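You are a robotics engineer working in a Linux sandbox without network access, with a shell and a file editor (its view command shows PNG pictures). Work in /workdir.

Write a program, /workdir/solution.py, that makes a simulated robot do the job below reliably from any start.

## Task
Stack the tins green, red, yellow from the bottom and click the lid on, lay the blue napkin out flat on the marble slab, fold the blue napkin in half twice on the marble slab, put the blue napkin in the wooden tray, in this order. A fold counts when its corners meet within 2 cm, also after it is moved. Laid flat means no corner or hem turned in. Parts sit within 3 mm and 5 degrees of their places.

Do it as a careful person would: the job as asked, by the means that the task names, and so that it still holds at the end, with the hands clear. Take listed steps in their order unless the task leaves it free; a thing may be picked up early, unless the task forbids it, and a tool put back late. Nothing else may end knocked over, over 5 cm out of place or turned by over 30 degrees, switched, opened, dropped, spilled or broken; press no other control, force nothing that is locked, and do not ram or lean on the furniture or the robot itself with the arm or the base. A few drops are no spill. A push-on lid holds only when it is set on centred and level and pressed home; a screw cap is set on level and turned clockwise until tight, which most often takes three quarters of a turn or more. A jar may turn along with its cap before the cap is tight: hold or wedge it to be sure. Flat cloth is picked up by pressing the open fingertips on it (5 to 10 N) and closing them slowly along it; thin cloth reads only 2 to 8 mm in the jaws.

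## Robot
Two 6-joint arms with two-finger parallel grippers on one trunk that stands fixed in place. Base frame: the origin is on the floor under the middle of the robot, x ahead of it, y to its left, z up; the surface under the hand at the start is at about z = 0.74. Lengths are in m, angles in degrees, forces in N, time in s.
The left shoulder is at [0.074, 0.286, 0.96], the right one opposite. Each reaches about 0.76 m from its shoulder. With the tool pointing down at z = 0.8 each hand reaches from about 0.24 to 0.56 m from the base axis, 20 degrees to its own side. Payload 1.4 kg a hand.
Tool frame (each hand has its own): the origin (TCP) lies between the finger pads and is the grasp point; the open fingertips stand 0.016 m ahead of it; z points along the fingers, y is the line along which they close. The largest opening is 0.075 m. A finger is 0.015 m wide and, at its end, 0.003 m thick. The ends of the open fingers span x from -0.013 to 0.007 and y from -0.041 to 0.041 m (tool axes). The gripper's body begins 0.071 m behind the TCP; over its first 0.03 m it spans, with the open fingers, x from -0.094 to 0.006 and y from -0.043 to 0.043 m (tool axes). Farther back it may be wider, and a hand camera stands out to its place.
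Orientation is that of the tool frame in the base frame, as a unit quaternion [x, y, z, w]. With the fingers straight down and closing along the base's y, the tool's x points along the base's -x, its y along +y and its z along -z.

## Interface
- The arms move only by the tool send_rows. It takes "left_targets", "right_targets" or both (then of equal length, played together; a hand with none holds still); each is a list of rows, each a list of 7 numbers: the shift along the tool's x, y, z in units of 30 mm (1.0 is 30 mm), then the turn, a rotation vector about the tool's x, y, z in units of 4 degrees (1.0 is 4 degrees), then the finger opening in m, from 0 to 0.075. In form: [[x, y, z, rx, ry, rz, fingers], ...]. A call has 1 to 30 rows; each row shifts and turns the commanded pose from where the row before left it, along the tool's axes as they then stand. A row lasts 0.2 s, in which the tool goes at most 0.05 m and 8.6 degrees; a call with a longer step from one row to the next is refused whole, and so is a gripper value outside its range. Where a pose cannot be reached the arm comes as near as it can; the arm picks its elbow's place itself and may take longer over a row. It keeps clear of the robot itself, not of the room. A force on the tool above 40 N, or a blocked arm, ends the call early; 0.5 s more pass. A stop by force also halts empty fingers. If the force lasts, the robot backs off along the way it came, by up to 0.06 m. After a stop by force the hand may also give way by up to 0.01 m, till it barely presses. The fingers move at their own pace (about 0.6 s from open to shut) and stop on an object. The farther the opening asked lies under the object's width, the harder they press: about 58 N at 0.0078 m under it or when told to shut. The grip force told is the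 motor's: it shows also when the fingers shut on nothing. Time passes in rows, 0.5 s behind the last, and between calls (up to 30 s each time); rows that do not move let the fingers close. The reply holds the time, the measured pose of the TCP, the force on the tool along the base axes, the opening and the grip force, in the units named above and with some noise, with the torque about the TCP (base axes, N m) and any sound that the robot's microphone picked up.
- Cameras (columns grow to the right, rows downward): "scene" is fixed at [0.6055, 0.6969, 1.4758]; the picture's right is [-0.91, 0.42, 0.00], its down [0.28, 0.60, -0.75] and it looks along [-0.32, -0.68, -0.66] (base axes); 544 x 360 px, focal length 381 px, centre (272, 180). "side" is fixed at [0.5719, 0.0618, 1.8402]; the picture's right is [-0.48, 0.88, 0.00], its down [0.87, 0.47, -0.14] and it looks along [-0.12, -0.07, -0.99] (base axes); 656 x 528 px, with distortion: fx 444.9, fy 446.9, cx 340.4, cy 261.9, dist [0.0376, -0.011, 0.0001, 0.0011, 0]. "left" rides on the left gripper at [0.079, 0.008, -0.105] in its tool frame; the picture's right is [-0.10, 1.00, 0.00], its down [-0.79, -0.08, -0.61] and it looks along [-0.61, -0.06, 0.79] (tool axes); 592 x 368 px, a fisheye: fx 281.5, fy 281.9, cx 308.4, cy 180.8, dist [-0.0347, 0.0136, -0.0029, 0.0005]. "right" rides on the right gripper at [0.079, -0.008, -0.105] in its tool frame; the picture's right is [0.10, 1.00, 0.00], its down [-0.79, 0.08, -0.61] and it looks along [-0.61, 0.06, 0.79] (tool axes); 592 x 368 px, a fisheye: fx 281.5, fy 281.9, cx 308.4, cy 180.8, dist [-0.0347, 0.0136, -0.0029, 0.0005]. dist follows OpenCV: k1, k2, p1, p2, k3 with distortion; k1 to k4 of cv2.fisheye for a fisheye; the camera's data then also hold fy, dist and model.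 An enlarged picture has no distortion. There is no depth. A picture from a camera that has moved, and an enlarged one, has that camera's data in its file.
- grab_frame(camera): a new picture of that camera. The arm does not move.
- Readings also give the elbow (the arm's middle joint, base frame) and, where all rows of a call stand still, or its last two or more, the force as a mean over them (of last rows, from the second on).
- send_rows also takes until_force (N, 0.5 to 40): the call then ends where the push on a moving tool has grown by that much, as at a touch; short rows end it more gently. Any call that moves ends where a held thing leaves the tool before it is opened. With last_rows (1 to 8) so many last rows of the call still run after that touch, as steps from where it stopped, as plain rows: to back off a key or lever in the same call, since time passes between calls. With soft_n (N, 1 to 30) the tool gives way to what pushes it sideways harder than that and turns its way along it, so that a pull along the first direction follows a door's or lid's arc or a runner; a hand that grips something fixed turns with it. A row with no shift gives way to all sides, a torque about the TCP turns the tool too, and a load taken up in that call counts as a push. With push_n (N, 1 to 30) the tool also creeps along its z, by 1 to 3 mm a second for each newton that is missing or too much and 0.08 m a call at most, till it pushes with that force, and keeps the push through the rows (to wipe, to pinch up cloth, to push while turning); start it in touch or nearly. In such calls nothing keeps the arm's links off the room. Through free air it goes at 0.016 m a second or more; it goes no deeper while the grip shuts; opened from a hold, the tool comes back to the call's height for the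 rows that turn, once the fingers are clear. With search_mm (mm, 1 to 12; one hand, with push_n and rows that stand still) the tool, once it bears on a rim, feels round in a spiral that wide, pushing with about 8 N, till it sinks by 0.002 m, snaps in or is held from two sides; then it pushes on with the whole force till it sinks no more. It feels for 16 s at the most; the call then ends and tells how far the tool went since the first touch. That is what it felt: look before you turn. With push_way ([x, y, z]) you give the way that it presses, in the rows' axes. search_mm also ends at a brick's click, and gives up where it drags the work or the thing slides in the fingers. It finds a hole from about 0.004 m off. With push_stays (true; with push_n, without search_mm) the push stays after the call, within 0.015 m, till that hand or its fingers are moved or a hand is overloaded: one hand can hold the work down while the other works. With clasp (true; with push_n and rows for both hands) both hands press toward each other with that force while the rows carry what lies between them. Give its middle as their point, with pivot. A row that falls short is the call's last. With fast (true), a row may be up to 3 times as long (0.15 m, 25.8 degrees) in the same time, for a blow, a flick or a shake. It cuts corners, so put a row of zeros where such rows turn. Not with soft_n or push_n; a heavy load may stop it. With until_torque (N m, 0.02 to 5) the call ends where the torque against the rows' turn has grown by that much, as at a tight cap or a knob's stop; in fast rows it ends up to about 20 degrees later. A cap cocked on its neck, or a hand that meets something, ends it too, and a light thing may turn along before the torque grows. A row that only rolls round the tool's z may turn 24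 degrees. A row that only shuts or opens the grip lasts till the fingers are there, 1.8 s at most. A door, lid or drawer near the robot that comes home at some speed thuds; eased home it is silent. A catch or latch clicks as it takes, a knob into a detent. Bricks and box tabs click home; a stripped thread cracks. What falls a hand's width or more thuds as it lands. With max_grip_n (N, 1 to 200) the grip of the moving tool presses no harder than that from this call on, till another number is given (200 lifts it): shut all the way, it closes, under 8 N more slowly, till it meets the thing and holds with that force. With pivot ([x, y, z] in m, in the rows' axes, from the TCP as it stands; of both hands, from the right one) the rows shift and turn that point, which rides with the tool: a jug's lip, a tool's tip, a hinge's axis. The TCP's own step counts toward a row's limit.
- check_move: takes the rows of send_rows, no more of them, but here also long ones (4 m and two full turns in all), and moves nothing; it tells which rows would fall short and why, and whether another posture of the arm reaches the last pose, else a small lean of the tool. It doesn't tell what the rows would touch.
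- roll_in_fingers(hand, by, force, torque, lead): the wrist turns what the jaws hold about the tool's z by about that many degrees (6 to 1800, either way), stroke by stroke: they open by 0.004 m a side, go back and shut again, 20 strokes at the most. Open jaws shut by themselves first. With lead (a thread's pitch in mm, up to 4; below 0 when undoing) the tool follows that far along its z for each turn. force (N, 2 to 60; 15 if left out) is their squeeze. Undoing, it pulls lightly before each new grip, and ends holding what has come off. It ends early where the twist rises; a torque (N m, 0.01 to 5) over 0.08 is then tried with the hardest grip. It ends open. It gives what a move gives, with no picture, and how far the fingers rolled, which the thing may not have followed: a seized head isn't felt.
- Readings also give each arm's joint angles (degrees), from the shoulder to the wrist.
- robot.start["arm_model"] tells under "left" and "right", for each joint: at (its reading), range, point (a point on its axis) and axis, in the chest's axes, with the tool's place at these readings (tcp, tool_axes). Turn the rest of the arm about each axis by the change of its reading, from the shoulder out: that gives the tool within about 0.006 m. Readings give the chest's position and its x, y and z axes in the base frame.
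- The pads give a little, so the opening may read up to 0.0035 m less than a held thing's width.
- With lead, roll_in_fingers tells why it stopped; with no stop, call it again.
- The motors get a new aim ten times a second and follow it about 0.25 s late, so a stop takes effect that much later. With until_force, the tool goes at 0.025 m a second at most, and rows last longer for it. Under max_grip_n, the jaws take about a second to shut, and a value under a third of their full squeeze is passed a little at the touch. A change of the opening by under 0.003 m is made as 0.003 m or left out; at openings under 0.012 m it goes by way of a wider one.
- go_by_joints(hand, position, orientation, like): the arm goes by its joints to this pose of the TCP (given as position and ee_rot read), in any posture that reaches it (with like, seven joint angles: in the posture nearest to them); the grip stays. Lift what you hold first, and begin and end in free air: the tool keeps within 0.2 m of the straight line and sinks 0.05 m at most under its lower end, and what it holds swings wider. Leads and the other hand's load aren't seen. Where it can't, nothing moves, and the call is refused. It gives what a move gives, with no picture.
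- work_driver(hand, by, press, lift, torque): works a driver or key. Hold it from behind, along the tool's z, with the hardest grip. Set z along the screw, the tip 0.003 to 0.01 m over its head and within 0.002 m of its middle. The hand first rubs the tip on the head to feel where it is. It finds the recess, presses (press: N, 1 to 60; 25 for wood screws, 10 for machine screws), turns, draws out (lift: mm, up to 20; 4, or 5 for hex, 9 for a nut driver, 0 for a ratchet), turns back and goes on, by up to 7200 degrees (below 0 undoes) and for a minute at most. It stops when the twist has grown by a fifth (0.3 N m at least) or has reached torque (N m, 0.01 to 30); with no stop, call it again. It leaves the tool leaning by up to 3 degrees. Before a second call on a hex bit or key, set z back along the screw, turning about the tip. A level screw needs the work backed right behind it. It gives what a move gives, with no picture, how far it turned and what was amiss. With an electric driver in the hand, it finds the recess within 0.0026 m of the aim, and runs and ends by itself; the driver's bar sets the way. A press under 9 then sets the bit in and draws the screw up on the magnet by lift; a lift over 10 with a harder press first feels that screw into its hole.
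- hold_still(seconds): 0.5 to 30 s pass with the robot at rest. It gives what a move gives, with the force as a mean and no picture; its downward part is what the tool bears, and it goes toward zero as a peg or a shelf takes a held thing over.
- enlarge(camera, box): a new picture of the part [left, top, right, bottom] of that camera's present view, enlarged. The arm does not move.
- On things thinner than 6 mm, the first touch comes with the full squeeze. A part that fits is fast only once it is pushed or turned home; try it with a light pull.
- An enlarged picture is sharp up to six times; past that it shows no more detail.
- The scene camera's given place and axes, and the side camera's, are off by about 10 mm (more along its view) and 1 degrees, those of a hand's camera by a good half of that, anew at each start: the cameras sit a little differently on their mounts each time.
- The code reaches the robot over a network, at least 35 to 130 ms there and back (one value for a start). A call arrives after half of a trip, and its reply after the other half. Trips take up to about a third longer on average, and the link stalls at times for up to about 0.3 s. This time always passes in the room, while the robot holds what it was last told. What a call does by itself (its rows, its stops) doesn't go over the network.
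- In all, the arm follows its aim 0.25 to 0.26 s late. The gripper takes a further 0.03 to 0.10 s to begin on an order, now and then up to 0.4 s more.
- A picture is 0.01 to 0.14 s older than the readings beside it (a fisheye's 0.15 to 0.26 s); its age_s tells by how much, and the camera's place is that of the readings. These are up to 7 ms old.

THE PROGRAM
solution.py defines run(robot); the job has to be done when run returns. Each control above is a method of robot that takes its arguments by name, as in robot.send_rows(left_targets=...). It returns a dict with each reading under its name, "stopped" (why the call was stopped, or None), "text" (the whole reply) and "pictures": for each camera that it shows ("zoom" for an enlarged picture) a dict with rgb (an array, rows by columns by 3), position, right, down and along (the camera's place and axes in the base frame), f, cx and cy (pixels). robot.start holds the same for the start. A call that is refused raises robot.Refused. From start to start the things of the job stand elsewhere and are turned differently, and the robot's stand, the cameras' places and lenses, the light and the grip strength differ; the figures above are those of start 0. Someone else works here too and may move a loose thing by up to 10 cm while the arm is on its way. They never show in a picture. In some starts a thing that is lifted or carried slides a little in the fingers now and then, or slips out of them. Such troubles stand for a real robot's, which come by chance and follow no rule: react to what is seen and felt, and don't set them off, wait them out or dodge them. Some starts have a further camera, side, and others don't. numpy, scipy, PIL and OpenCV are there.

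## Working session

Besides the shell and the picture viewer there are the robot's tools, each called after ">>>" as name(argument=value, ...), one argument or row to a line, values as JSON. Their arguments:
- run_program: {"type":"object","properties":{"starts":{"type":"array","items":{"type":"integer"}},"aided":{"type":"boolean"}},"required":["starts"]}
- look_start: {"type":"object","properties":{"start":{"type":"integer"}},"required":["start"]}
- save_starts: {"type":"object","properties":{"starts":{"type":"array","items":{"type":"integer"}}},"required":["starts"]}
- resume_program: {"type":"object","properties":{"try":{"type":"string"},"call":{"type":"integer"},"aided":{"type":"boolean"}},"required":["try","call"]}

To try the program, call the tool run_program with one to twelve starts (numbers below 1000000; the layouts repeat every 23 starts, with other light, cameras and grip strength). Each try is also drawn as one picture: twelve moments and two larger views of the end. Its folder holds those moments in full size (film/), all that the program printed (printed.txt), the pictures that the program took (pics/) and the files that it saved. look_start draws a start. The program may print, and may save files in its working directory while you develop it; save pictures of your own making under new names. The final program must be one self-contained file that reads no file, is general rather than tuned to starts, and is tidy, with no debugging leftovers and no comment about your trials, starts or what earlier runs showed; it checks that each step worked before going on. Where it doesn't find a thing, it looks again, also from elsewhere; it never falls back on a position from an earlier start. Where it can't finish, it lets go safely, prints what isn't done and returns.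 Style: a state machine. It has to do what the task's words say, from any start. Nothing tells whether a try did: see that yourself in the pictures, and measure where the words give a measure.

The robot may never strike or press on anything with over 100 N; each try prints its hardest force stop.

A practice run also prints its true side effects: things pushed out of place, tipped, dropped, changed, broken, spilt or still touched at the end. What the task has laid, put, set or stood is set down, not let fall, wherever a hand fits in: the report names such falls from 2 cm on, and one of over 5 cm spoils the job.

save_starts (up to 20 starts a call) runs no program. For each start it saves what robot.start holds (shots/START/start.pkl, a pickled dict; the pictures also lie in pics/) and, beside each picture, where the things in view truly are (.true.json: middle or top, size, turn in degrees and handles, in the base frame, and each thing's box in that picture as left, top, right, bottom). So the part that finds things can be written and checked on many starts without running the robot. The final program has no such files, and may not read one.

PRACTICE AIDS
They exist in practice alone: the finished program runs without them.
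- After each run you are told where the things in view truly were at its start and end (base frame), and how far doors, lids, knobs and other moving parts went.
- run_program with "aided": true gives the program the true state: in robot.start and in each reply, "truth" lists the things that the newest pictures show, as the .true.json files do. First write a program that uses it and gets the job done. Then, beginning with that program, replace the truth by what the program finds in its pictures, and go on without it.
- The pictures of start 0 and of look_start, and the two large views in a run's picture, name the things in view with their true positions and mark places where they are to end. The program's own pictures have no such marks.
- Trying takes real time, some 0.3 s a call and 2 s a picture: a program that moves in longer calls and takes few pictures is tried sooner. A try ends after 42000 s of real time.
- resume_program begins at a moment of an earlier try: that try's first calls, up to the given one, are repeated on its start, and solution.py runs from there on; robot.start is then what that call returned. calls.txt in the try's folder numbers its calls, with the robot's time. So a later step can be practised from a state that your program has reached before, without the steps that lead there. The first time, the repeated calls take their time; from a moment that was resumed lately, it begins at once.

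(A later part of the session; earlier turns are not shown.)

View /workdir/view/v.png

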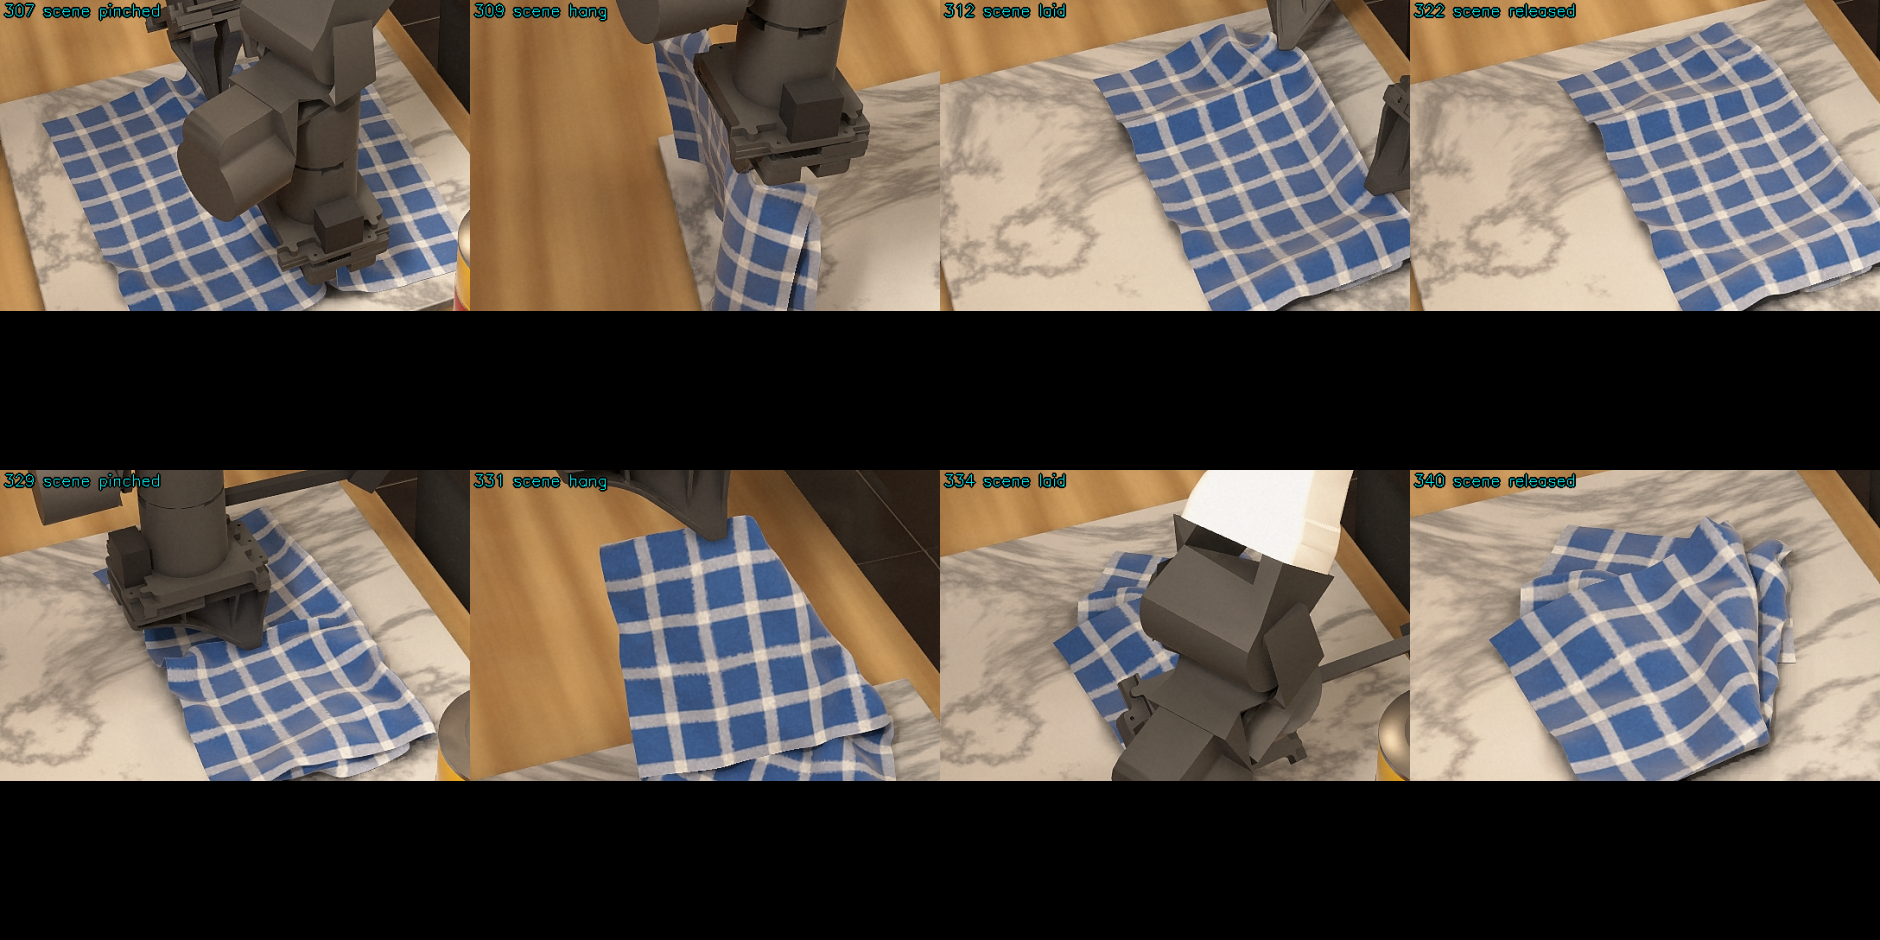

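```bash
cd /workdir; wc -l src/*.py exp/*.py dev/*.py; cat src/e_cloth.py
```

```text
   243 src/a_geometry.py
   180 src/b1_view.py
   117 src/b2_tiffin.py
   141 src/b3_napkin.py
   455 src/c_rig.py
   269 src/d_tiffin.py
   242 src/e_cloth.py
   319 src/e_napkin.py
   114 src/f_job.py
    26 exp/c1.py
    12 exp/c2.py
    18 exp/c3.py
    15 exp/c4.py
    23 exp/cal3.py
    24 exp/cal4.py
    23 exp/calib.py
    50 exp/common.py
    49 exp/common2.py
    61 exp/common3.py
    60 exp/common4.py
     8 exp/d1.py
    28 exp/d2.py
    15 exp/d3.py
    25 exp/d4.py
    14 exp/d5.py
    24 exp/d6.py
     9 exp/d7.py
    22 exp/d8.py
    25 exp/e1.py
     5 exp/f1.py
    24 exp/f2.py
     4 exp/f3.py
     8 exp/f4.py
    12 exp/f5.py
     1 exp/film.py
     1 exp/full.py
     2 exp/g.py
    17 exp/g1.py
    24 exp/g2.py
     8 exp/g3.py
     3 exp/g4.py
   149 exp/geom0.py
    26 exp/h.py
    20 exp/i.py
    33 exp/ident.py
    17 exp/j.py
    16 exp/k.py
   104 exp/lib0.py
    40 exp/loop1.py
    25 exp/p.py
    19 exp/probe.py
    21 exp/s1.py
    18 exp/s2.py
    27 exp/t1.py
    78 exp/view0.py
     8 exp/w1.py
    16 dev/cal1.py
    27 dev/cal2.py
    15 dev/cal5.py
    71 dev/clothhooks.py
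    46 dev/dry.py
    24 dev/dry2.py
    16 dev/dry3.py
    20 dev/dry4.py
     9 dev/ed.py
    40 dev/hooks.py
    19 dev/id2.py
    32 dev/jobhooks.py
    28 dev/lib.py
     7 dev/m.py
    19 dev/mont.py
    29 dev/n.py
    25 dev/naps.py
    13 dev/seq.py
    15 dev/show.py
    13 dev/summ.py
    17 dev/t.py
    23 dev/t_cloth.py
    11 dev/t_cyc.py
    19 dev/t_f1.py
    22 dev/t_f1b.py
    13 dev/t_f1c.py
    20 dev/t_fit.py
    24 dev/t_fold.py
    23 dev/t_kin.py
    26 dev/t_relief.py
    22 dev/t_tins.py
    11 dev/t_tips.py
    17 dev/t_tray.py
     7 dev/v.py
     5 dev/v1.py
    11 dev/v2.py
     9 dev/vv.py
  4085 total


# ---------------------------------------------------------------- handling cloth

@dataclass
class Bite:
    """A pinch at the cloth's edge: the point on the edge, the direction into the cloth, and how much that direction matters."""
    edge: np.ndarray
    inward: np.ndarray
    keenness: float = 3.0
    depth: float = 0.028
    dip: float = np.radians(2)
    later: callable = lambda poses, yaws: 0

    @classmethod
    def astride(cls, point, across, width, keenness=30.0):
        """A pinch with both fingertips on the cloth, which raises a ridge through a point."""
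        return cls(point - (width / 2 - 0.01) * across, across, keenness, width - 0.01, 0.0)

    @property
    def width(self):
        return self.depth + 0.01

    @property
    def advance(self):
        """How the hand moves as it shuts, so that the cloth behind an edge stays where it is."""
        return (PP['adv'] * self.width if self.dip else 0) * self.inward

    @property
    def middle(self):
        return self.edge + (self.depth - self.width / 2) * self.inward


def drape(start, end, curve=1.25):
    """Points from a high start to a low end along which hanging cloth is laid out without slack."""
    heights = np.linspace(1, 0, 7)[:, None]
    return end + level(start - end) * heights ** curve + (start - end) * UP * heights


class ClothHands:
    """Pinching cloth up, carrying it and letting it go, with one hand or both."""

    def __init__(self, rig):
        self.rig = rig
        self.holders, self.misses = [], 0

    # ------------------------------------------------------------ planning

    def pinch_options(self, arm, bite, other_balls):
        """The cheapest hand poses for a bite, the outer fingertip a little the lower, and their costs."""
        rolls, tilts = np.radians(combinations(np.arange(-112.5, 113, 7.5), np.arange(-42, 46, 6)))
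        yaws = arm.outward(bite.middle) + rolls + wrap(bearing(bite.inward) - arm.outward(bite.middle), np.radians(7.5))
        fingertips = bite.middle + np.array([-1, 1])[:, None, None] * bite.width / 2 * heading(yaws + np.pi / 2)
        surfaces = self.rig.on_surface(np.concatenate([fingertips + offset for offset in ring(0, 0.012, 4)]))[..., 2]
        lowest_edge = np.clip(0.05 * tilts, -0.008, 0.006)[:, None] * AHEAD
        middles = at_height(fingertips.mean(0), surfaces.max(0) + bite.width / 2 * np.sin(bite.dip))
        poses = hand_pose(middles, yaws, tilts) @ pose(np.eye(3), -lowest_edge)
        poses[:, :3, :3] = turn(bite.dip * np.cross(bite.inward, UP)) @ poses[:, :3, :3]
        askew = wrap(yaws + np.pi / 2 - bearing(bite.inward), np.pi)
        costs = (sum(self.rig.strain(arm, shifted(poses, lift * UP), 0.04, other_balls=other_balls) for lift in (0, 0.035))
                 + bite.keenness * askew ** 2 + bite.later(poses, yaws) + tilts ** 2 + 0.02 * rolls ** 2 + 200 * np.ptp(surfaces, axis=0))
        cheapest = np.argsort(costs)[:100]
        return poses[cheapest], costs[cheapest]

    def plan_pinches(self, bites):
        """A pose for each hand's bite, and their cost."""
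        other_balls = NO_ARM if len(bites) == 2 else None
        poses, costs = zip(*(self.pinch_options(arm, bite, other_balls) for arm, bite in bites.items()))
        total = costs[0]
        if len(bites) == 2:
            first, second = (arm.balls(arm.solve(options)[0], 0.04) for arm, options in zip(bites, poses))
            apart = arms_apart(first[:, None], second)
            total = costs[0][:, None] + costs[1] + np.where(apart > 0.012, np.maximum(1 - apart / 0.04, 0), np.inf)
        picks = np.unravel_index(total.argmin(), total.shape)
        return {arm: options[pick] for arm, options, pick in zip(bites, poses, picks)}, total.min()

    @staticmethod
    def overturn(arm, goal, twist):
        """The cost of pinching so that the wrist is overturned once it has made a twist on its way to a goal."""
        return lambda poses, yaws: 3 * np.maximum(np.abs(yaws + twist - arm.outward(goal)) - 1.85, 0) ** 2

    def stiff_carry(self, arm, way, turned):
        """The cost of pinching so that the hand, once turned, cannot keep its attitude along a way."""
        return lambda poses, yaws: 3 * np.minimum(self.rig.strain(arm, pose(turned @ poses[:, :3, :3], way[:, None]), 0.025, (), NO_ARM), 2).mean(0)

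    def nearest_route(self, arm, start, wishes, other_balls):
        """Hand poses at the wished places; where reach and room demand it they lean about the held edge, or else wring it."""
        steps = np.array([-75, -58, -42, -28, -16, -7, 0, 7, 16, 28, 42, 58, 75])
        rolls, slants, leans = np.radians(combinations(steps[1:-1], steps, np.arange(-78, 79, 13)))
        closing = wishes[:, None, :3, 1]
        turns = yawed(rolls) @ turn(leans[:, None] * unit(np.cross(UP, closing))) @ turn(slants[:, None] * closing)
        options = pose(turns @ wishes[:, None, :3, :3], wishes[:, None, :3, 3])
        late = 8 * np.linspace(0, 1, len(wishes))[:, None] ** 8
        costs = (0.5 + late) * leans ** 2 + (5 + late) * (rolls ** 2 + slants ** 2) + 100 * (arm.chain.solve(options)[1] < 0)
        kept = np.arange(len(wishes))[:, None], np.argsort(costs)[:, :600]
        costs = costs[kept] + 3 * self.rig.strain(arm, options[kept], 0.025, other_balls=other_balls)
        return self.rig.cheapest_route(arm, options[kept], costs, start)

    def plan_carry(self, starts, ways, twist=0.0, lean=0.0):
        """Routes through each hand's points, and their cost; the hands turn by twist and end leaning into the last leg."""
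        ways = {arm: np.array([starts[arm][:3, 3], *way]) for arm, way in ways.items()}
        legs = np.diff(list(ways.values()), axis=1)
        counts = np.ceil(norm(legs).max(0) / 0.044).astype(int)
        shares = np.linspace(0, 1, counts.sum() + 1)[1:]
        lean_axis = np.cross(UP, unit(level(legs[:, -1].sum(0))))
        turns = turn(lean * shares[:, None] ** 2 * lean_axis) @ yawed(twist * np.minimum(2 * shares, 1))
        wishes = {arm: pose(turns @ starts[arm][:3, :3],
                            np.concatenate([np.linspace(a, b, n + 1)[1:] for a, b, n in zip(way, way[1:], counts)]))
                  for arm, way in ways.items()}
        plans = []
        for order in itertools.permutations(ways):
            routes, total, balls = {}, 0.0, None if len(ways) == 1 else NO_ARM
            for arm in order:
                routes[arm], cost = self.nearest_route(arm, starts[arm], wishes[arm], balls)
                total, balls = total + cost, arm.balls(arm.solve(routes[arm])[0], 0.025)[:, None]
            plans.append((routes, total / len(shares)))
        return min(plans, key=lambda plan: plan[1])

    # ------------------------------------------------------------ doing

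    @staticmethod
    def holds_cloth(arm, layers=1):
        return 0.0018 * layers - 0.001 < arm.opening < 0.02

    def check_hold(self, arms):
        if not all(map(self.holds_cloth, arms)):
            raise Setback("the napkin slipped from the fingers")

    def pinch(self, bites, layers=1):
        """Presses each hand's fingertips on the cloth and shuts them slowly; after a miss they press harder."""
        rig = self.rig
        if len(bites) == 2:
            for arm in bites:
                rig.rest(arm)
        poses, cost = self.plan_pinches(bites)
        if np.isinf(cost):
            raise Setback("the napkin cannot be pinched there")
        for arm, target in poses.items():
            rig.travel(arm, shifted(target, 0.035 * UP - 0.025 * target[:3, 2]), bites[arm].width)
        over = {arm: shifted(target, 0.007 * UP) for arm, target in poses.items()}
        rig.follow({arm: [shifted(target, 0.025 * UP), target] for arm, target in over.items()}, 0.015)
        rig.settle(over, 0.0012, 3)
        self.holders += bites
        rig.press({arm: -(6 + 2 * (self.misses % 3)) * UP for arm in bites}, 2, 0.006)
        rig.press({arm: (bite.dip!=0)*PP['pre'] * bite.inward for arm, bite in bites.items()}, 1)
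        shut = np.r_[np.linspace(0, 0.65, 7)[1:], 1]
        try:
            rig.send({arm: arm.shifted_aims(shut[:, None] * bite.advance) for arm, bite in bites.items()},
                     {arm: (1 - shut) * bite.width for arm, bite in bites.items()})
        except Setback:
            rig.set_jaws(dict.fromkeys(bites, 0.0))
        self.misses = 0 if all(self.holds_cloth(arm, layers) for arm in bites) else self.misses + 1
        if self.misses:
            self.release(bites)
            raise Setback("the cloth did not come up between the fingers")

    def carry(self, ways, twist=0.0, lean=0.0, pace=0.03):
        """Takes the holding hands through their points, pausing at the top."""
        routes, cost = self.plan_carry({arm: arm.pose for arm in ways}, ways, twist, lean)
        if np.isinf(cost):
            raise Setback("no free way for the napkin")
        heights = np.mean(list(routes.values()), axis=0)[:, 2, 3]
        stops = sorted({0, 1 + heights.argmax(), len(heights)})
        for first, last in zip(stops, stops[1:]):
            self.rig.follow({arm: route[first:last] for arm, route in routes.items()}, pace)
            self.check_hold(ways)

    def release(self, arms):
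        """Opens the jaws and draws the fingers out backwards."""
        rig, arms = self.rig, list(arms)
        self.holders = [arm for arm in self.holders if arm not in arms]
        rig.set_jaws(dict.fromkeys(arms, 0.025))
        self.withdraw(arms)

    def withdraw(self, arms):
        steps = np.array([[0, 0.002], [0.012, 0.002], [0.024, 0.002], [0.035, 0.004], [0.04, 0.015], [0.04, 0.035]])
        self.rig.follow({arm: self.nearest_route(arm, arm.pose, shifted(arm.pose, steps @ [-arm.pose[:3, 2], UP]), None)[0]
                         for arm in arms}, 0.014)

    def lay_hem(self, landings, onward):
        """Opens the jaws with the rear fingers at these poses, so that a turned hem unrolls; they then stroke it out and press it."""
        rig, tracks = self.rig, {}
        openings = np.array([0, 0, 0.016, 0.032, 0.048, 0.042, 0.036, 0.03, 0.024])
        shifts = np.c_[openings / 2, np.maximum.accumulate(openings) - openings]
        self.holders = []
        for arm, landing in landings.items():
            ahead = landing[:3, 1] * np.sign(landing[:3, 1] @ onward)
            tracks[arm] = arm.solve(shifted(landing, shifts @ [ahead, onward]))[0] + arm.aim - arm.angles
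        rig.send(tracks, dict.fromkeys(landings, openings))
        rig.press(dict.fromkeys(landings, -5 * UP), 2, 0.008)
        self.withdraw(landings)

    def smooth(self, arm, spot, onward, height):
        """Strokes the shut fingertips at a height over a corner that curls up, and presses it down at a spot."""
        rig = self.rig
        poses, cost = self.plan_pinches({arm: Bite.astride(spot, onward, 0.0)})
        if np.isfinite(cost):
            end = shifted(poses[arm], height * UP)
            start = shifted(end, 0.001 * UP - 0.035 * onward)
            rig.travel(arm, shifted(start, 0.03 * UP), 0.0)
            for target, pace in ((start, 0.015), (end, 0.008)):
                rig.go(arm, target, pace)
                rig.settle({arm: target}, 0.0015, 2)
            rig.press({arm: -6 * UP}, 2, 0.004)
            rig.follow({arm: [shifted(arm.pose, 0.003 * UP), shifted(end, 0.03 * UP)]}, 0.015)

    def plan_slide(self, arm, start, goal, twist, facing, leads):
        """The cost of sliding cloth with an arm, that arm, and its hand's poses."""
        rig, best_lead = self.rig, leads[0]
        yaws, tilts, leads = combinations(facing + np.radians(np.arange(0, 360, 15)), np.radians(np.arange(-40, 41, 10)), leads)
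        shares = np.linspace(0, 1, int(max(norm(goal - start) / 0.014, abs(twist) / 0.08)) + 4)[:, None]
        chords = shares * np.sinc(shares * twist / 2 / np.pi) / np.sinc(twist / 2 / np.pi)
        middles = start + chords[..., None] * (yawed((shares - 1) * twist / 2) @ (goal - start))
        tips = middles + leads[:, None] * heading(facing + shares * twist)
        poses = hand_pose(at_height(tips, rig.slab.centre[2] + 0.006), yaws + shares * twist, tilts)
        stations = poses[np.linspace(0, len(poses) - 1, 5).astype(int)]
        costs = (sum(rig.strain(arm, shifted(stations, lift * UP), JAW_OPEN, (), NO_ARM).sum(0) for lift in (0, 0.035))
                 + 2 * wrap(yaws - facing, np.pi) ** 2 + tilts ** 2 + 30 * np.abs(leads - best_lead)
                 + 300 * np.maximum(rig.slab.beyond(tips).max(0) + 0.015, 0))
        return costs.min(), arm, poses[:, costs.argmin()]

    def slide(self, start, goal, twist, facing, leads):
        """Moves flat cloth like a sheet, its middle from start to goal, under open fingertips that face a bearing.

        They press at one of the leads ahead of its middle, the first if they can.
        """
        rig = self.rig
        cost, arm, poses = min((self.plan_slide(arm, start, goal, twist, facing, leads) for arm in rig.arms), key=lambda plan: plan[0])
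        if np.isinf(cost):
            raise Setback("the napkin cannot be slid there")
        rig.rest(rig.other(arm))
        rig.travel(arm, shifted(poses[0], 0.035 * UP))
        rig.go(arm, poses[0], 0.015)
        rig.settle({arm: poses[0]}, 0.0015, 2)
        rig.press({arm: -6 * UP}, 3)
        angles, touched = arm.solve(poses)[0], arm.tip
        track = angles + arm.chain.torques(angles, poses[:, :3, 3], -6 * UP) / JOINT_STIFFNESS
        rig.send({arm: track[1:] - track[0] + arm.aim})
        lag = level(poses[-1, :3, 3] - poses[0, :3, 3] + touched - arm.tip)
        rig.swing({arm: arm.aim + arm.solve(shifted(poses[-1], lag))[0] - angles[-1]}, 0.012)
        rig.swing({arm: arm.solve(shifted(arm.pose, 0.002 * UP))[0]}, 0.015)
        rig.go(arm, shifted(poses[-1], 0.035 * UP), 0.015)
```

```bash
cd /workdir; cat src/e_napkin.py
```

```text
# The way of a hem onto the hem beneath: how far beyond that, and how high.
FOLD_ARCH = np.array([[-0.194, 0.075], [-0.124, 0.105], [-0.066, 0.075], [-0.018, 0.032], [-0.005, 0.013]])


def within_reach(middle, sides, reach):
    """Draws a point between the hands towards the robot till neither hand is farther than reach from its arm's foot."""
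    limits = [arm.chain.foot[0] + np.sqrt(reach ** 2 - (middle + side - arm.chain.foot)[1] ** 2) for arm, side in sides.items()]
    return np.r_[min(middle[0], *limits), middle[1:]]


class Napkin:
    """The napkin: how it lies, and how it is spread, folded and put away."""

    def __init__(self, rig):
        self.rig, self.hands = rig, ClothHands(rig)
        self.cloth, self.swatches, self.offsets = None, [], None

    @property
    def bench(self):
        """The near middle of the place, in reach of both arms, where the napkin is spread."""
        x, y, z = self.rig.slab.centre
        return np.array([max(x - 0.13, 0.29), y - 0.12, z])

    @property
    def home(self):
        """Where the middle of the flat napkin belongs: on the slab, its near hem not too close to be pinched."""
        x, y, z = self.rig.slab.centre
        return np.array([max(x, min(x + 0.022, 0.39)), y, z])

    def lane(self):
        """Where the middle of the doubled napkin belongs: near where it comes to lie, but easy to fold again."""
        strip = np.array([[-1, -2, 0], [1, -2, 0], [1, 2, 0], [-1, 2, 0]]) * NAPKIN_SIDE / 4
        return min((self.home + ahead * AHEAD for ahead in (0.07, 0.02, -0.03, -0.08)),
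                   key=lambda middle: self.plan_second_fold(middle + strip)[0] - 15 * middle[0])

    # ------------------------------------------------------------ looking

    def ground(self, centre, reach):
        plan = Plan(centre, reach, 0.001)
        plan.points = self.rig.on_surface(plan.points)
        return plan

    def observe(self, centre, radius=0.21):
        """Looks with a free hand till all of the napkin has been seen, but for the end that the right hand may hold."""
        rig, holders, views = self.rig, self.hands.holders, []
        arm = rig.left if holders else rig.nearer(centre)
        if not holders:
            rig.rest(rig.other(arm))
        hidden = disc(centre, radius)
        while len(hidden) > 3 and len(views) < 4:
            views.append(rig.go_look(arm, rig.on_surface(np.r_[hidden, ring(centre, radius)])))
            for top, width in (post for name, post in rig.posts.items() if name == "lid"):
                views[-1].cover(np.r_[ring(top, width + 0.004), ring(rig.on_surface(top), width + 0.004)])
            self.cloth = Cloth(self.ground(centre, 0.3), views)
            centre, hidden = self.cloth.centre, self.cloth.hidden
            if holders:
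                hidden = hidden[hidden[:, 1] > self.cloth.outline[:, 1].max() - 0.15]

    def search(self):
        """Finds the napkin where it was last seen, or else round the slab."""
        slab = self.rig.slab.centre
        zones = [slab + [0.1, -0.32, 0], slab, self.bench + 0.2 * AHEAD, slab + [0.1, 0.3, 0], slab + [0, -0.55, 0]]
        for zone in zones if self.cloth is None else [self.cloth.centre, *zones]:
            with contextlib.suppress(Setback):
                return self.observe(zone)
        raise Setback("the napkin is nowhere in sight")

    def locate_tray(self):
        """Finds the tray where it was last seen, or else round the slab."""
        rig = self.rig
        zones = [rig.slab.centre + [x, y, 0] for x, y in ((0.1, 0.32), (0.2, 0.3), (0, 0.36), (0.1, -0.32))]
        for zone in zones if rig.tray is None else [rig.tray.centre, *zones]:
            zone = at_height(zone, rig.table + TRAY_HEIGHT)
            for _ in range(2):
                view = rig.go_look(rig.nearer(zone), disc(zone, 0.19))
                score, tray = find_tray(view, zone)
                if score > 0.55 and view.shows(tray.outline(4)).mean() > 0.8:
                    rig.tray = tray
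                    return
                zone = tray.centre if score > 0.3 else zone
        raise Setback("the wooden tray is not in sight")

    def shows_near_hem(self):
        right, left = self.cloth.near_hem()
        return 0.26 < norm(left - right) < 0.335 and self.cloth.share > 0.45

    def has_shape(self, depth, width, slack):
        """Whether the napkin is a rectangle of these measures, with no hem or corner in by more than a slack."""
        corners = self.cloth.corners
        sides = np.roll(corners, -1, 0) - corners
        border = (corners + np.linspace(0, 1, 12)[:, None, None] * sides).reshape(-1, 3)
        lacks = [depth, width] * 2 - norm(sides)
        return lacks.min() > -0.03 and max(lacks.max(), self.cloth.gaps(border).max()) < slack

    def is_nearly_flat(self):
        return self.cloth.share > 0.85 and self.has_shape(NAPKIN_SIDE, NAPKIN_SIDE, 0.07)

    def is_flat(self):
        return self.has_shape(0.307, 0.307, 0.011) and self.cloth.share > 0.995

    def is_halved(self):
        return self.has_shape(0.154, 0.311, 0.025)

    def misplacement(self, place):
        """How far the napkin lies off the slab or off the place where it is folded; up to 1 does no harm."""
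        ahead, aside, _ = self.cloth.corners.mean(0) - place
        overhang = self.rig.slab.beyond(self.cloth.outline).max()
        return max(overhang / 0.004, -ahead / 0.015, ahead / 0.025, abs(aside) / 0.025, abs(self.skew()) / 0.13)

    def is_quartered(self):
        return self.has_shape(0.154, 0.154, 0.025)

    def is_in_tray(self):
        return self.rig.tray.beyond(self.cloth.outline).max() < 0

    # ------------------------------------------------------------ spreading

    def best_bite(self, arm, costs, keenness):
        """The bite at the point of the outline where these costs and those of the pinch are least."""
        cloth = self.cloth
        costs = costs + 30 * np.maximum(arm.distance(cloth.outline) - 0.6, 0)
        options = [(costs[i], Bite(cloth.outline[i], cloth.inward[i], keenness)) for i in np.argsort(costs)[:80:4]]
        return min(options, key=lambda option: option[0] + self.hands.plan_pinches({arm: option[1]})[1])[1]

    def corner_bite(self, arm):
        """A bite on a hem beside what looks most like a free corner."""
        cloth = self.cloth
        merits = 3 * cloth.cornerness + 8 * norm(cloth.outline - cloth.centre)
        tips = merits == ndimage.maximum_filter1d(merits, 21, mode="wrap")
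        merits = merits[tips] + self.rig.random.normal(0, 0.3, tips.sum())
        costs = (50 * np.abs(cdist(cloth.outline, cloth.outline[tips]) - 0.03) - merits).min(1)
        return self.best_bite(arm, costs - cloth.hemness, 0.7)

    def fetch(self):
        """Brings the napkin into the right arm's reach."""
        arm = self.rig.left
        self.rig.rest(self.rig.right)
        self.hands.pinch({arm: self.corner_bite(arm)})
        self.hands.carry({arm: [arm.tip + 0.15 * UP, self.rig.slab.centre + 0.36 * UP, self.bench + [0.08, 0, 0.04]]})
        self.hands.release([arm])

    def draw_out(self):
        """Lets the napkin hang from the right hand and drags it out to the right, so that a corner trails."""
        rig, arm, slab = self.rig, self.rig.right, self.rig.slab.centre
        start = np.array([self.bench[0] + 0.06, min(slab[1] + 0.13, 0.19), slab[2] + 0.42])
        end = rig.on_surface(start - 0.52 * LEFT) + 0.03 * UP
        rig.rest(rig.left)
        self.hands.pinch({arm: self.corner_bite(arm)})
        self.hands.carry({arm: [arm.tip + 0.15 * UP, at_height((arm.tip + start) / 2, start[2] - 0.01), *drape(start, end)]})
        self.observe(end + 0.31 * LEFT, 0.15)

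    def stretch(self):
        """Takes a hem well up from the trailing corner with the left hand and lays the napkin away, folded askew."""
        rig, cloth = self.rig, self.cloth
        spokes = norm(cloth.outline - cloth.outline[norm(cloth.outline - rig.right.tip).argmax()])
        self.hands.pinch({rig.left: self.best_bite(rig.left, 25 * np.abs(spokes - 0.13) - 1.5 * cloth.hemness, 1.0)})
        span = norm(rig.left.tip - rig.right.tip) + 0.02
        sides = {rig.left: span / 2 * LEFT, rig.right: -span / 2 * LEFT}
        end = within_reach(self.bench + 0.28 * AHEAD + 0.04 * UP, sides, 0.7)
        way = drape(self.bench + 0.27 * UP, end)
        self.hands.carry({arm: [arm.tip + 0.12 * UP, *way + side] for arm, side in sides.items()})
        self.hands.release(sides)
        self.observe(end + [-0.1, 0.04, 0], 0.23)

    def put_down(self):
        """Lowers whatever the hands still hold onto the bench and lets go."""
        hands = self.hands
        hands.holders = [arm for arm in hands.holders if hands.holds_cloth(arm)]
        if hands.holders:
            try:
                middle = np.mean([arm.tip for arm in hands.holders], axis=0)
                if middle[2] > self.bench[2] + 0.07:
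                    for arm in set(self.rig.arms) - set(hands.holders):
                        self.rig.rest(arm)
                    hands.carry({arm: [arm.tip - middle + self.bench + [0.12, 0, 0.04]] for arm in hands.holders})
            finally:
                hands.release(hands.holders)

    # ------------------------------------------------------------ laying flat and folding

    def take_near_hem(self, goal):
        """Pinches the near hem with both hands; returns their offsets from its middle once it runs across, and the twist to that."""
        rig = self.rig
        right, left = self.cloth.near_hem()
        along = unit(level(left - right))
        inward, twist = np.cross(along, UP), np.pi / 2 - bearing(along)
        plans = []
        for insets in itertools.product((0.038, 0.052, 0.066), repeat=2):
            bites = {rig.left: Bite(left - insets[0] * along, inward), rig.right: Bite(right + insets[1] * along, inward)}
            sides = {arm: (bite.edge - (left + right) / 2) @ along * LEFT for arm, bite in bites.items()}
            for arm, side in sides.items():
                bites[arm].later = self.hands.overturn(arm, goal + side, twist)
            plans.append((self.hands.plan_pinches(bites)[1] + 20 * sum(insets), bites, sides))
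        _, bites, sides = min(plans, key=lambda plan: plan[0])
        self.hands.pinch(bites)
        return sides, twist

    def lay_flat(self):
        """Lets the napkin hang by its near hem beyond the slab and draws it out towards the robot."""
        slab = self.rig.slab.centre
        end = self.home - (NAPKIN_SIDE / 2 - 0.03) * AHEAD + 0.028 * UP
        taut = (NAPKIN_SIDE + 0.015) / norm(np.subtract(*self.cloth.near_hem()))
        sides, twist = self.take_near_hem(end)
        top = within_reach(slab + 0.26 * AHEAD + 0.31 * UP, sides, 0.74)
        way = np.array([top, *drape(top - 0.05 * UP, end + 0.03 * AHEAD), end])
        self.hands.carry({arm: [arm.tip + 0.14 * UP, *way + taut * side] for arm, side in sides.items()}, twist, 0.9, 0.04)
        self.hands.release(sides)
        self.observe(slab, 0.23)

    def skew(self):
        """The turn that would set the flat napkin square to the slab."""
        near_right, far_right, far_left, near_left = self.cloth.corners
        return wrap(self.rig.slab.yaw - bearing(far_right + far_left - near_right - near_left), np.pi / 2)

    def centre(self, place):
        """Slides the napkin to a place and squares it."""
        middle = self.cloth.corners.mean(0)
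        self.hands.slide(middle, place, self.skew(), bearing(place - middle), [0.02, 0, 0.05, -0.05])
        self.observe(place, 0.23)

    def scrape(self):
        """Slides the side with the worst corner off the slab and back, so that the slab's edge turns out what is tucked under."""
        slab, corners = self.rig.slab.centre, self.cloth.corners
        gaps = self.cloth.gaps(corners)
        outward = np.sign((corners[gaps.argmax()] - slab)[0]) * AHEAD
        beyond = slab + min(0.065 + max(1.7 * gaps.max(), 0.04), 0.17) * outward
        self.hands.slide(corners.mean(0), beyond, self.skew(), bearing(outward), [0, 0.05, -0.05, 0.1, -0.1])
        self.hands.slide(beyond, self.home, 0.0, bearing(-outward), [0.1, 0.05, 0, -0.05, -0.1])
        self.observe(slab, 0.23)

    def plan_fold(self, moves, layers):
        """Cost, bites and routes by which each hand takes a point on a hem over to another point."""
        hands, bites, ways = self.hands, {}, {}
        depth, dip, pull = (PP['depth'], PP['dip'], PP['pull']) if layers == 1 else (0.032, (5, 8, 3)[hands.misses % 3], 0.012)
        for arm, (start, end) in moves.items():
            onward = unit(end - start)
            way = end + (FOLD_ARCH - [depth, 0]) @ [onward, UP]
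            way[-2:, 2] += 0.006 * (layers - 1) + PP['high']
            bites[arm] = Bite(start, onward, 20.0, depth, np.radians(dip), hands.stiff_carry(arm, way[[1, -1]], np.eye(3)))
            landing = way[-1] + pull * onward
            ways[arm] = [bites[arm].middle + 0.025 * onward + 0.035 * UP, *way, landing, landing + 0.005 * UP + 0.024 * onward]
        poses, cost = hands.plan_pinches(bites)
        routes, strain = hands.plan_carry(poses, ways)
        return cost + 5 * strain, bites, {arm: route[:-1] for arm, route in routes.items()}

    def plan_first_fold(self, corners):
        insets = np.array([[PP['inset']], [PP['inset'] - PP['widen']], [PP['inset'] - PP['widen']], [PP['inset']]])
        near_right, far_right, far_left, near_left = corners + insets * legs_of(corners)[:, 1]
        return self.plan_fold({self.rig.left: (near_left, far_left), self.rig.right: (near_right, far_right)}, 1)

    def plan_second_fold(self, corners):
        move = 0.55 * corners[2] + 0.45 * corners[3], 0.58 * corners[1] + 0.42 * corners[0]
        return min((self.plan_fold({arm: move}, 2) for arm in self.rig.arms), key=lambda plan: plan[0])

    def fold(self, bites, routes, layers):
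        """Takes a hem of so many layers over and lays it down."""
        hands = self.hands
        hands.pinch(bites, layers)
        self.rig.follow(routes, 0.04 / layers)
        hands.check_hold(routes)
        hands.lay_hem({arm: route[-1] for arm, route in routes.items()}, next(iter(bites.values())).inward)

    def find_corner(self, swatch, index):
        """Looks down on one of the outline's corners; returns where the top layer has the corner that a swatch shows."""
        rig, corners = self.rig, self.cloth.corners
        guess, legs = corners[index] + 0.006 * UP, legs_of(corners)[index]
        arm = rig.nearer(guess)
        rig.rest(rig.other(arm))
        view = rig.go_look(arm, disc(guess + 0.02 * legs.sum(0), 0.08))
        found, fit = swatch.find([view], guess + 0.005 * legs.sum(0), legs, 15, 0)
        return at_height(found if fit > 0.5 else guess, corners[index, 2])

    def top_corners(self):
        """The far right and far left corner of the doubled napkin's upper layer."""
        return np.array([self.find_corner(self.swatches[0], 1), self.find_corner(self.swatches[3], 2)])

    def fold_once(self):
        """Lays the near hem on the far one; returns by how much the corners miss each other."""
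        corners = self.cloth.corners
        legs = legs_of(corners)
        self.swatches = [Swatch(self.cloth.views, *corner) for corner in zip(corners, legs)]
        self.fold(*self.plan_first_fold(corners)[1:], 1)
        self.observe(corners[1:3].mean(0) - 0.07 * AHEAD, 0.2)
        self.offsets = corners[1:3] + 0.006 * legs[1:3, 0] - self.top_corners()
        return norm(self.offsets).max()

    def fold_twice(self):
        """Lays the left end on the right one; returns by how much the top corner misses the others."""
        corners = self.cloth.corners
        beneath, (aside, back) = corners[1], legs_of(corners)[1]
        for arm in self.rig.arms:
            self.rig.rest(arm)
        _, bites, routes = self.plan_second_fold(corners)
        self.fold(bites, routes, 2)
        self.hands.smooth(*bites, beneath + 0.005 * back + 0.016 * aside, -back, 0.012)
        self.observe(beneath + 0.07 * (aside + back), 0.13)
        return norm(self.find_corner(self.swatches[2], 1) - beneath)

    def put_away(self):
        """Pinches the packet across its last fold and draws it over the rim, that fold first."""
        rig, tray = self.rig, self.rig.tray
        arm, corners = rig.nearer(tray.centre), self.cloth.corners
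        onward = max(tray.outward(np.arange(4)), key=lambda out: out @ (tray.centre - rig.slab.centre))
        edge = max((corners + np.roll(corners, 1, 0)) / 2, key=lambda middle: middle @ onward)
        spoke = edge - corners.mean(0)
        twist = wrap(bearing(onward) - bearing(spoke))
        end = at_height(tray.centre + (norm(spoke) - 0.008) * onward, rig.table + TRAY_FLOOR + 0.01)
        way = end + np.array([[-0.26, 0.025], [-0.2, 0.045], [-0.14, 0.055], [-0.09, 0.05], [-0.045, 0.035], [0, 0]]) @ [onward, UP]
        way = way[(way - edge) @ onward >= min((end - edge) @ onward, 0)]
        bite = Bite(edge, -unit(spoke), 20.0, 0.022 + 0.003 * (self.hands.misses % 3), np.radians(8),
                    self.hands.stiff_carry(arm, way, yawed(twist)))
        rig.rest(rig.other(arm))
        self.hands.pinch({arm: bite})
        self.hands.carry({arm: [arm.tip + 0.02 * UP + 0.01 * onward, *way]}, twist, 0.0, 0.015)
        self.hands.release([arm])
        self.observe(tray.centre, 0.16)
```

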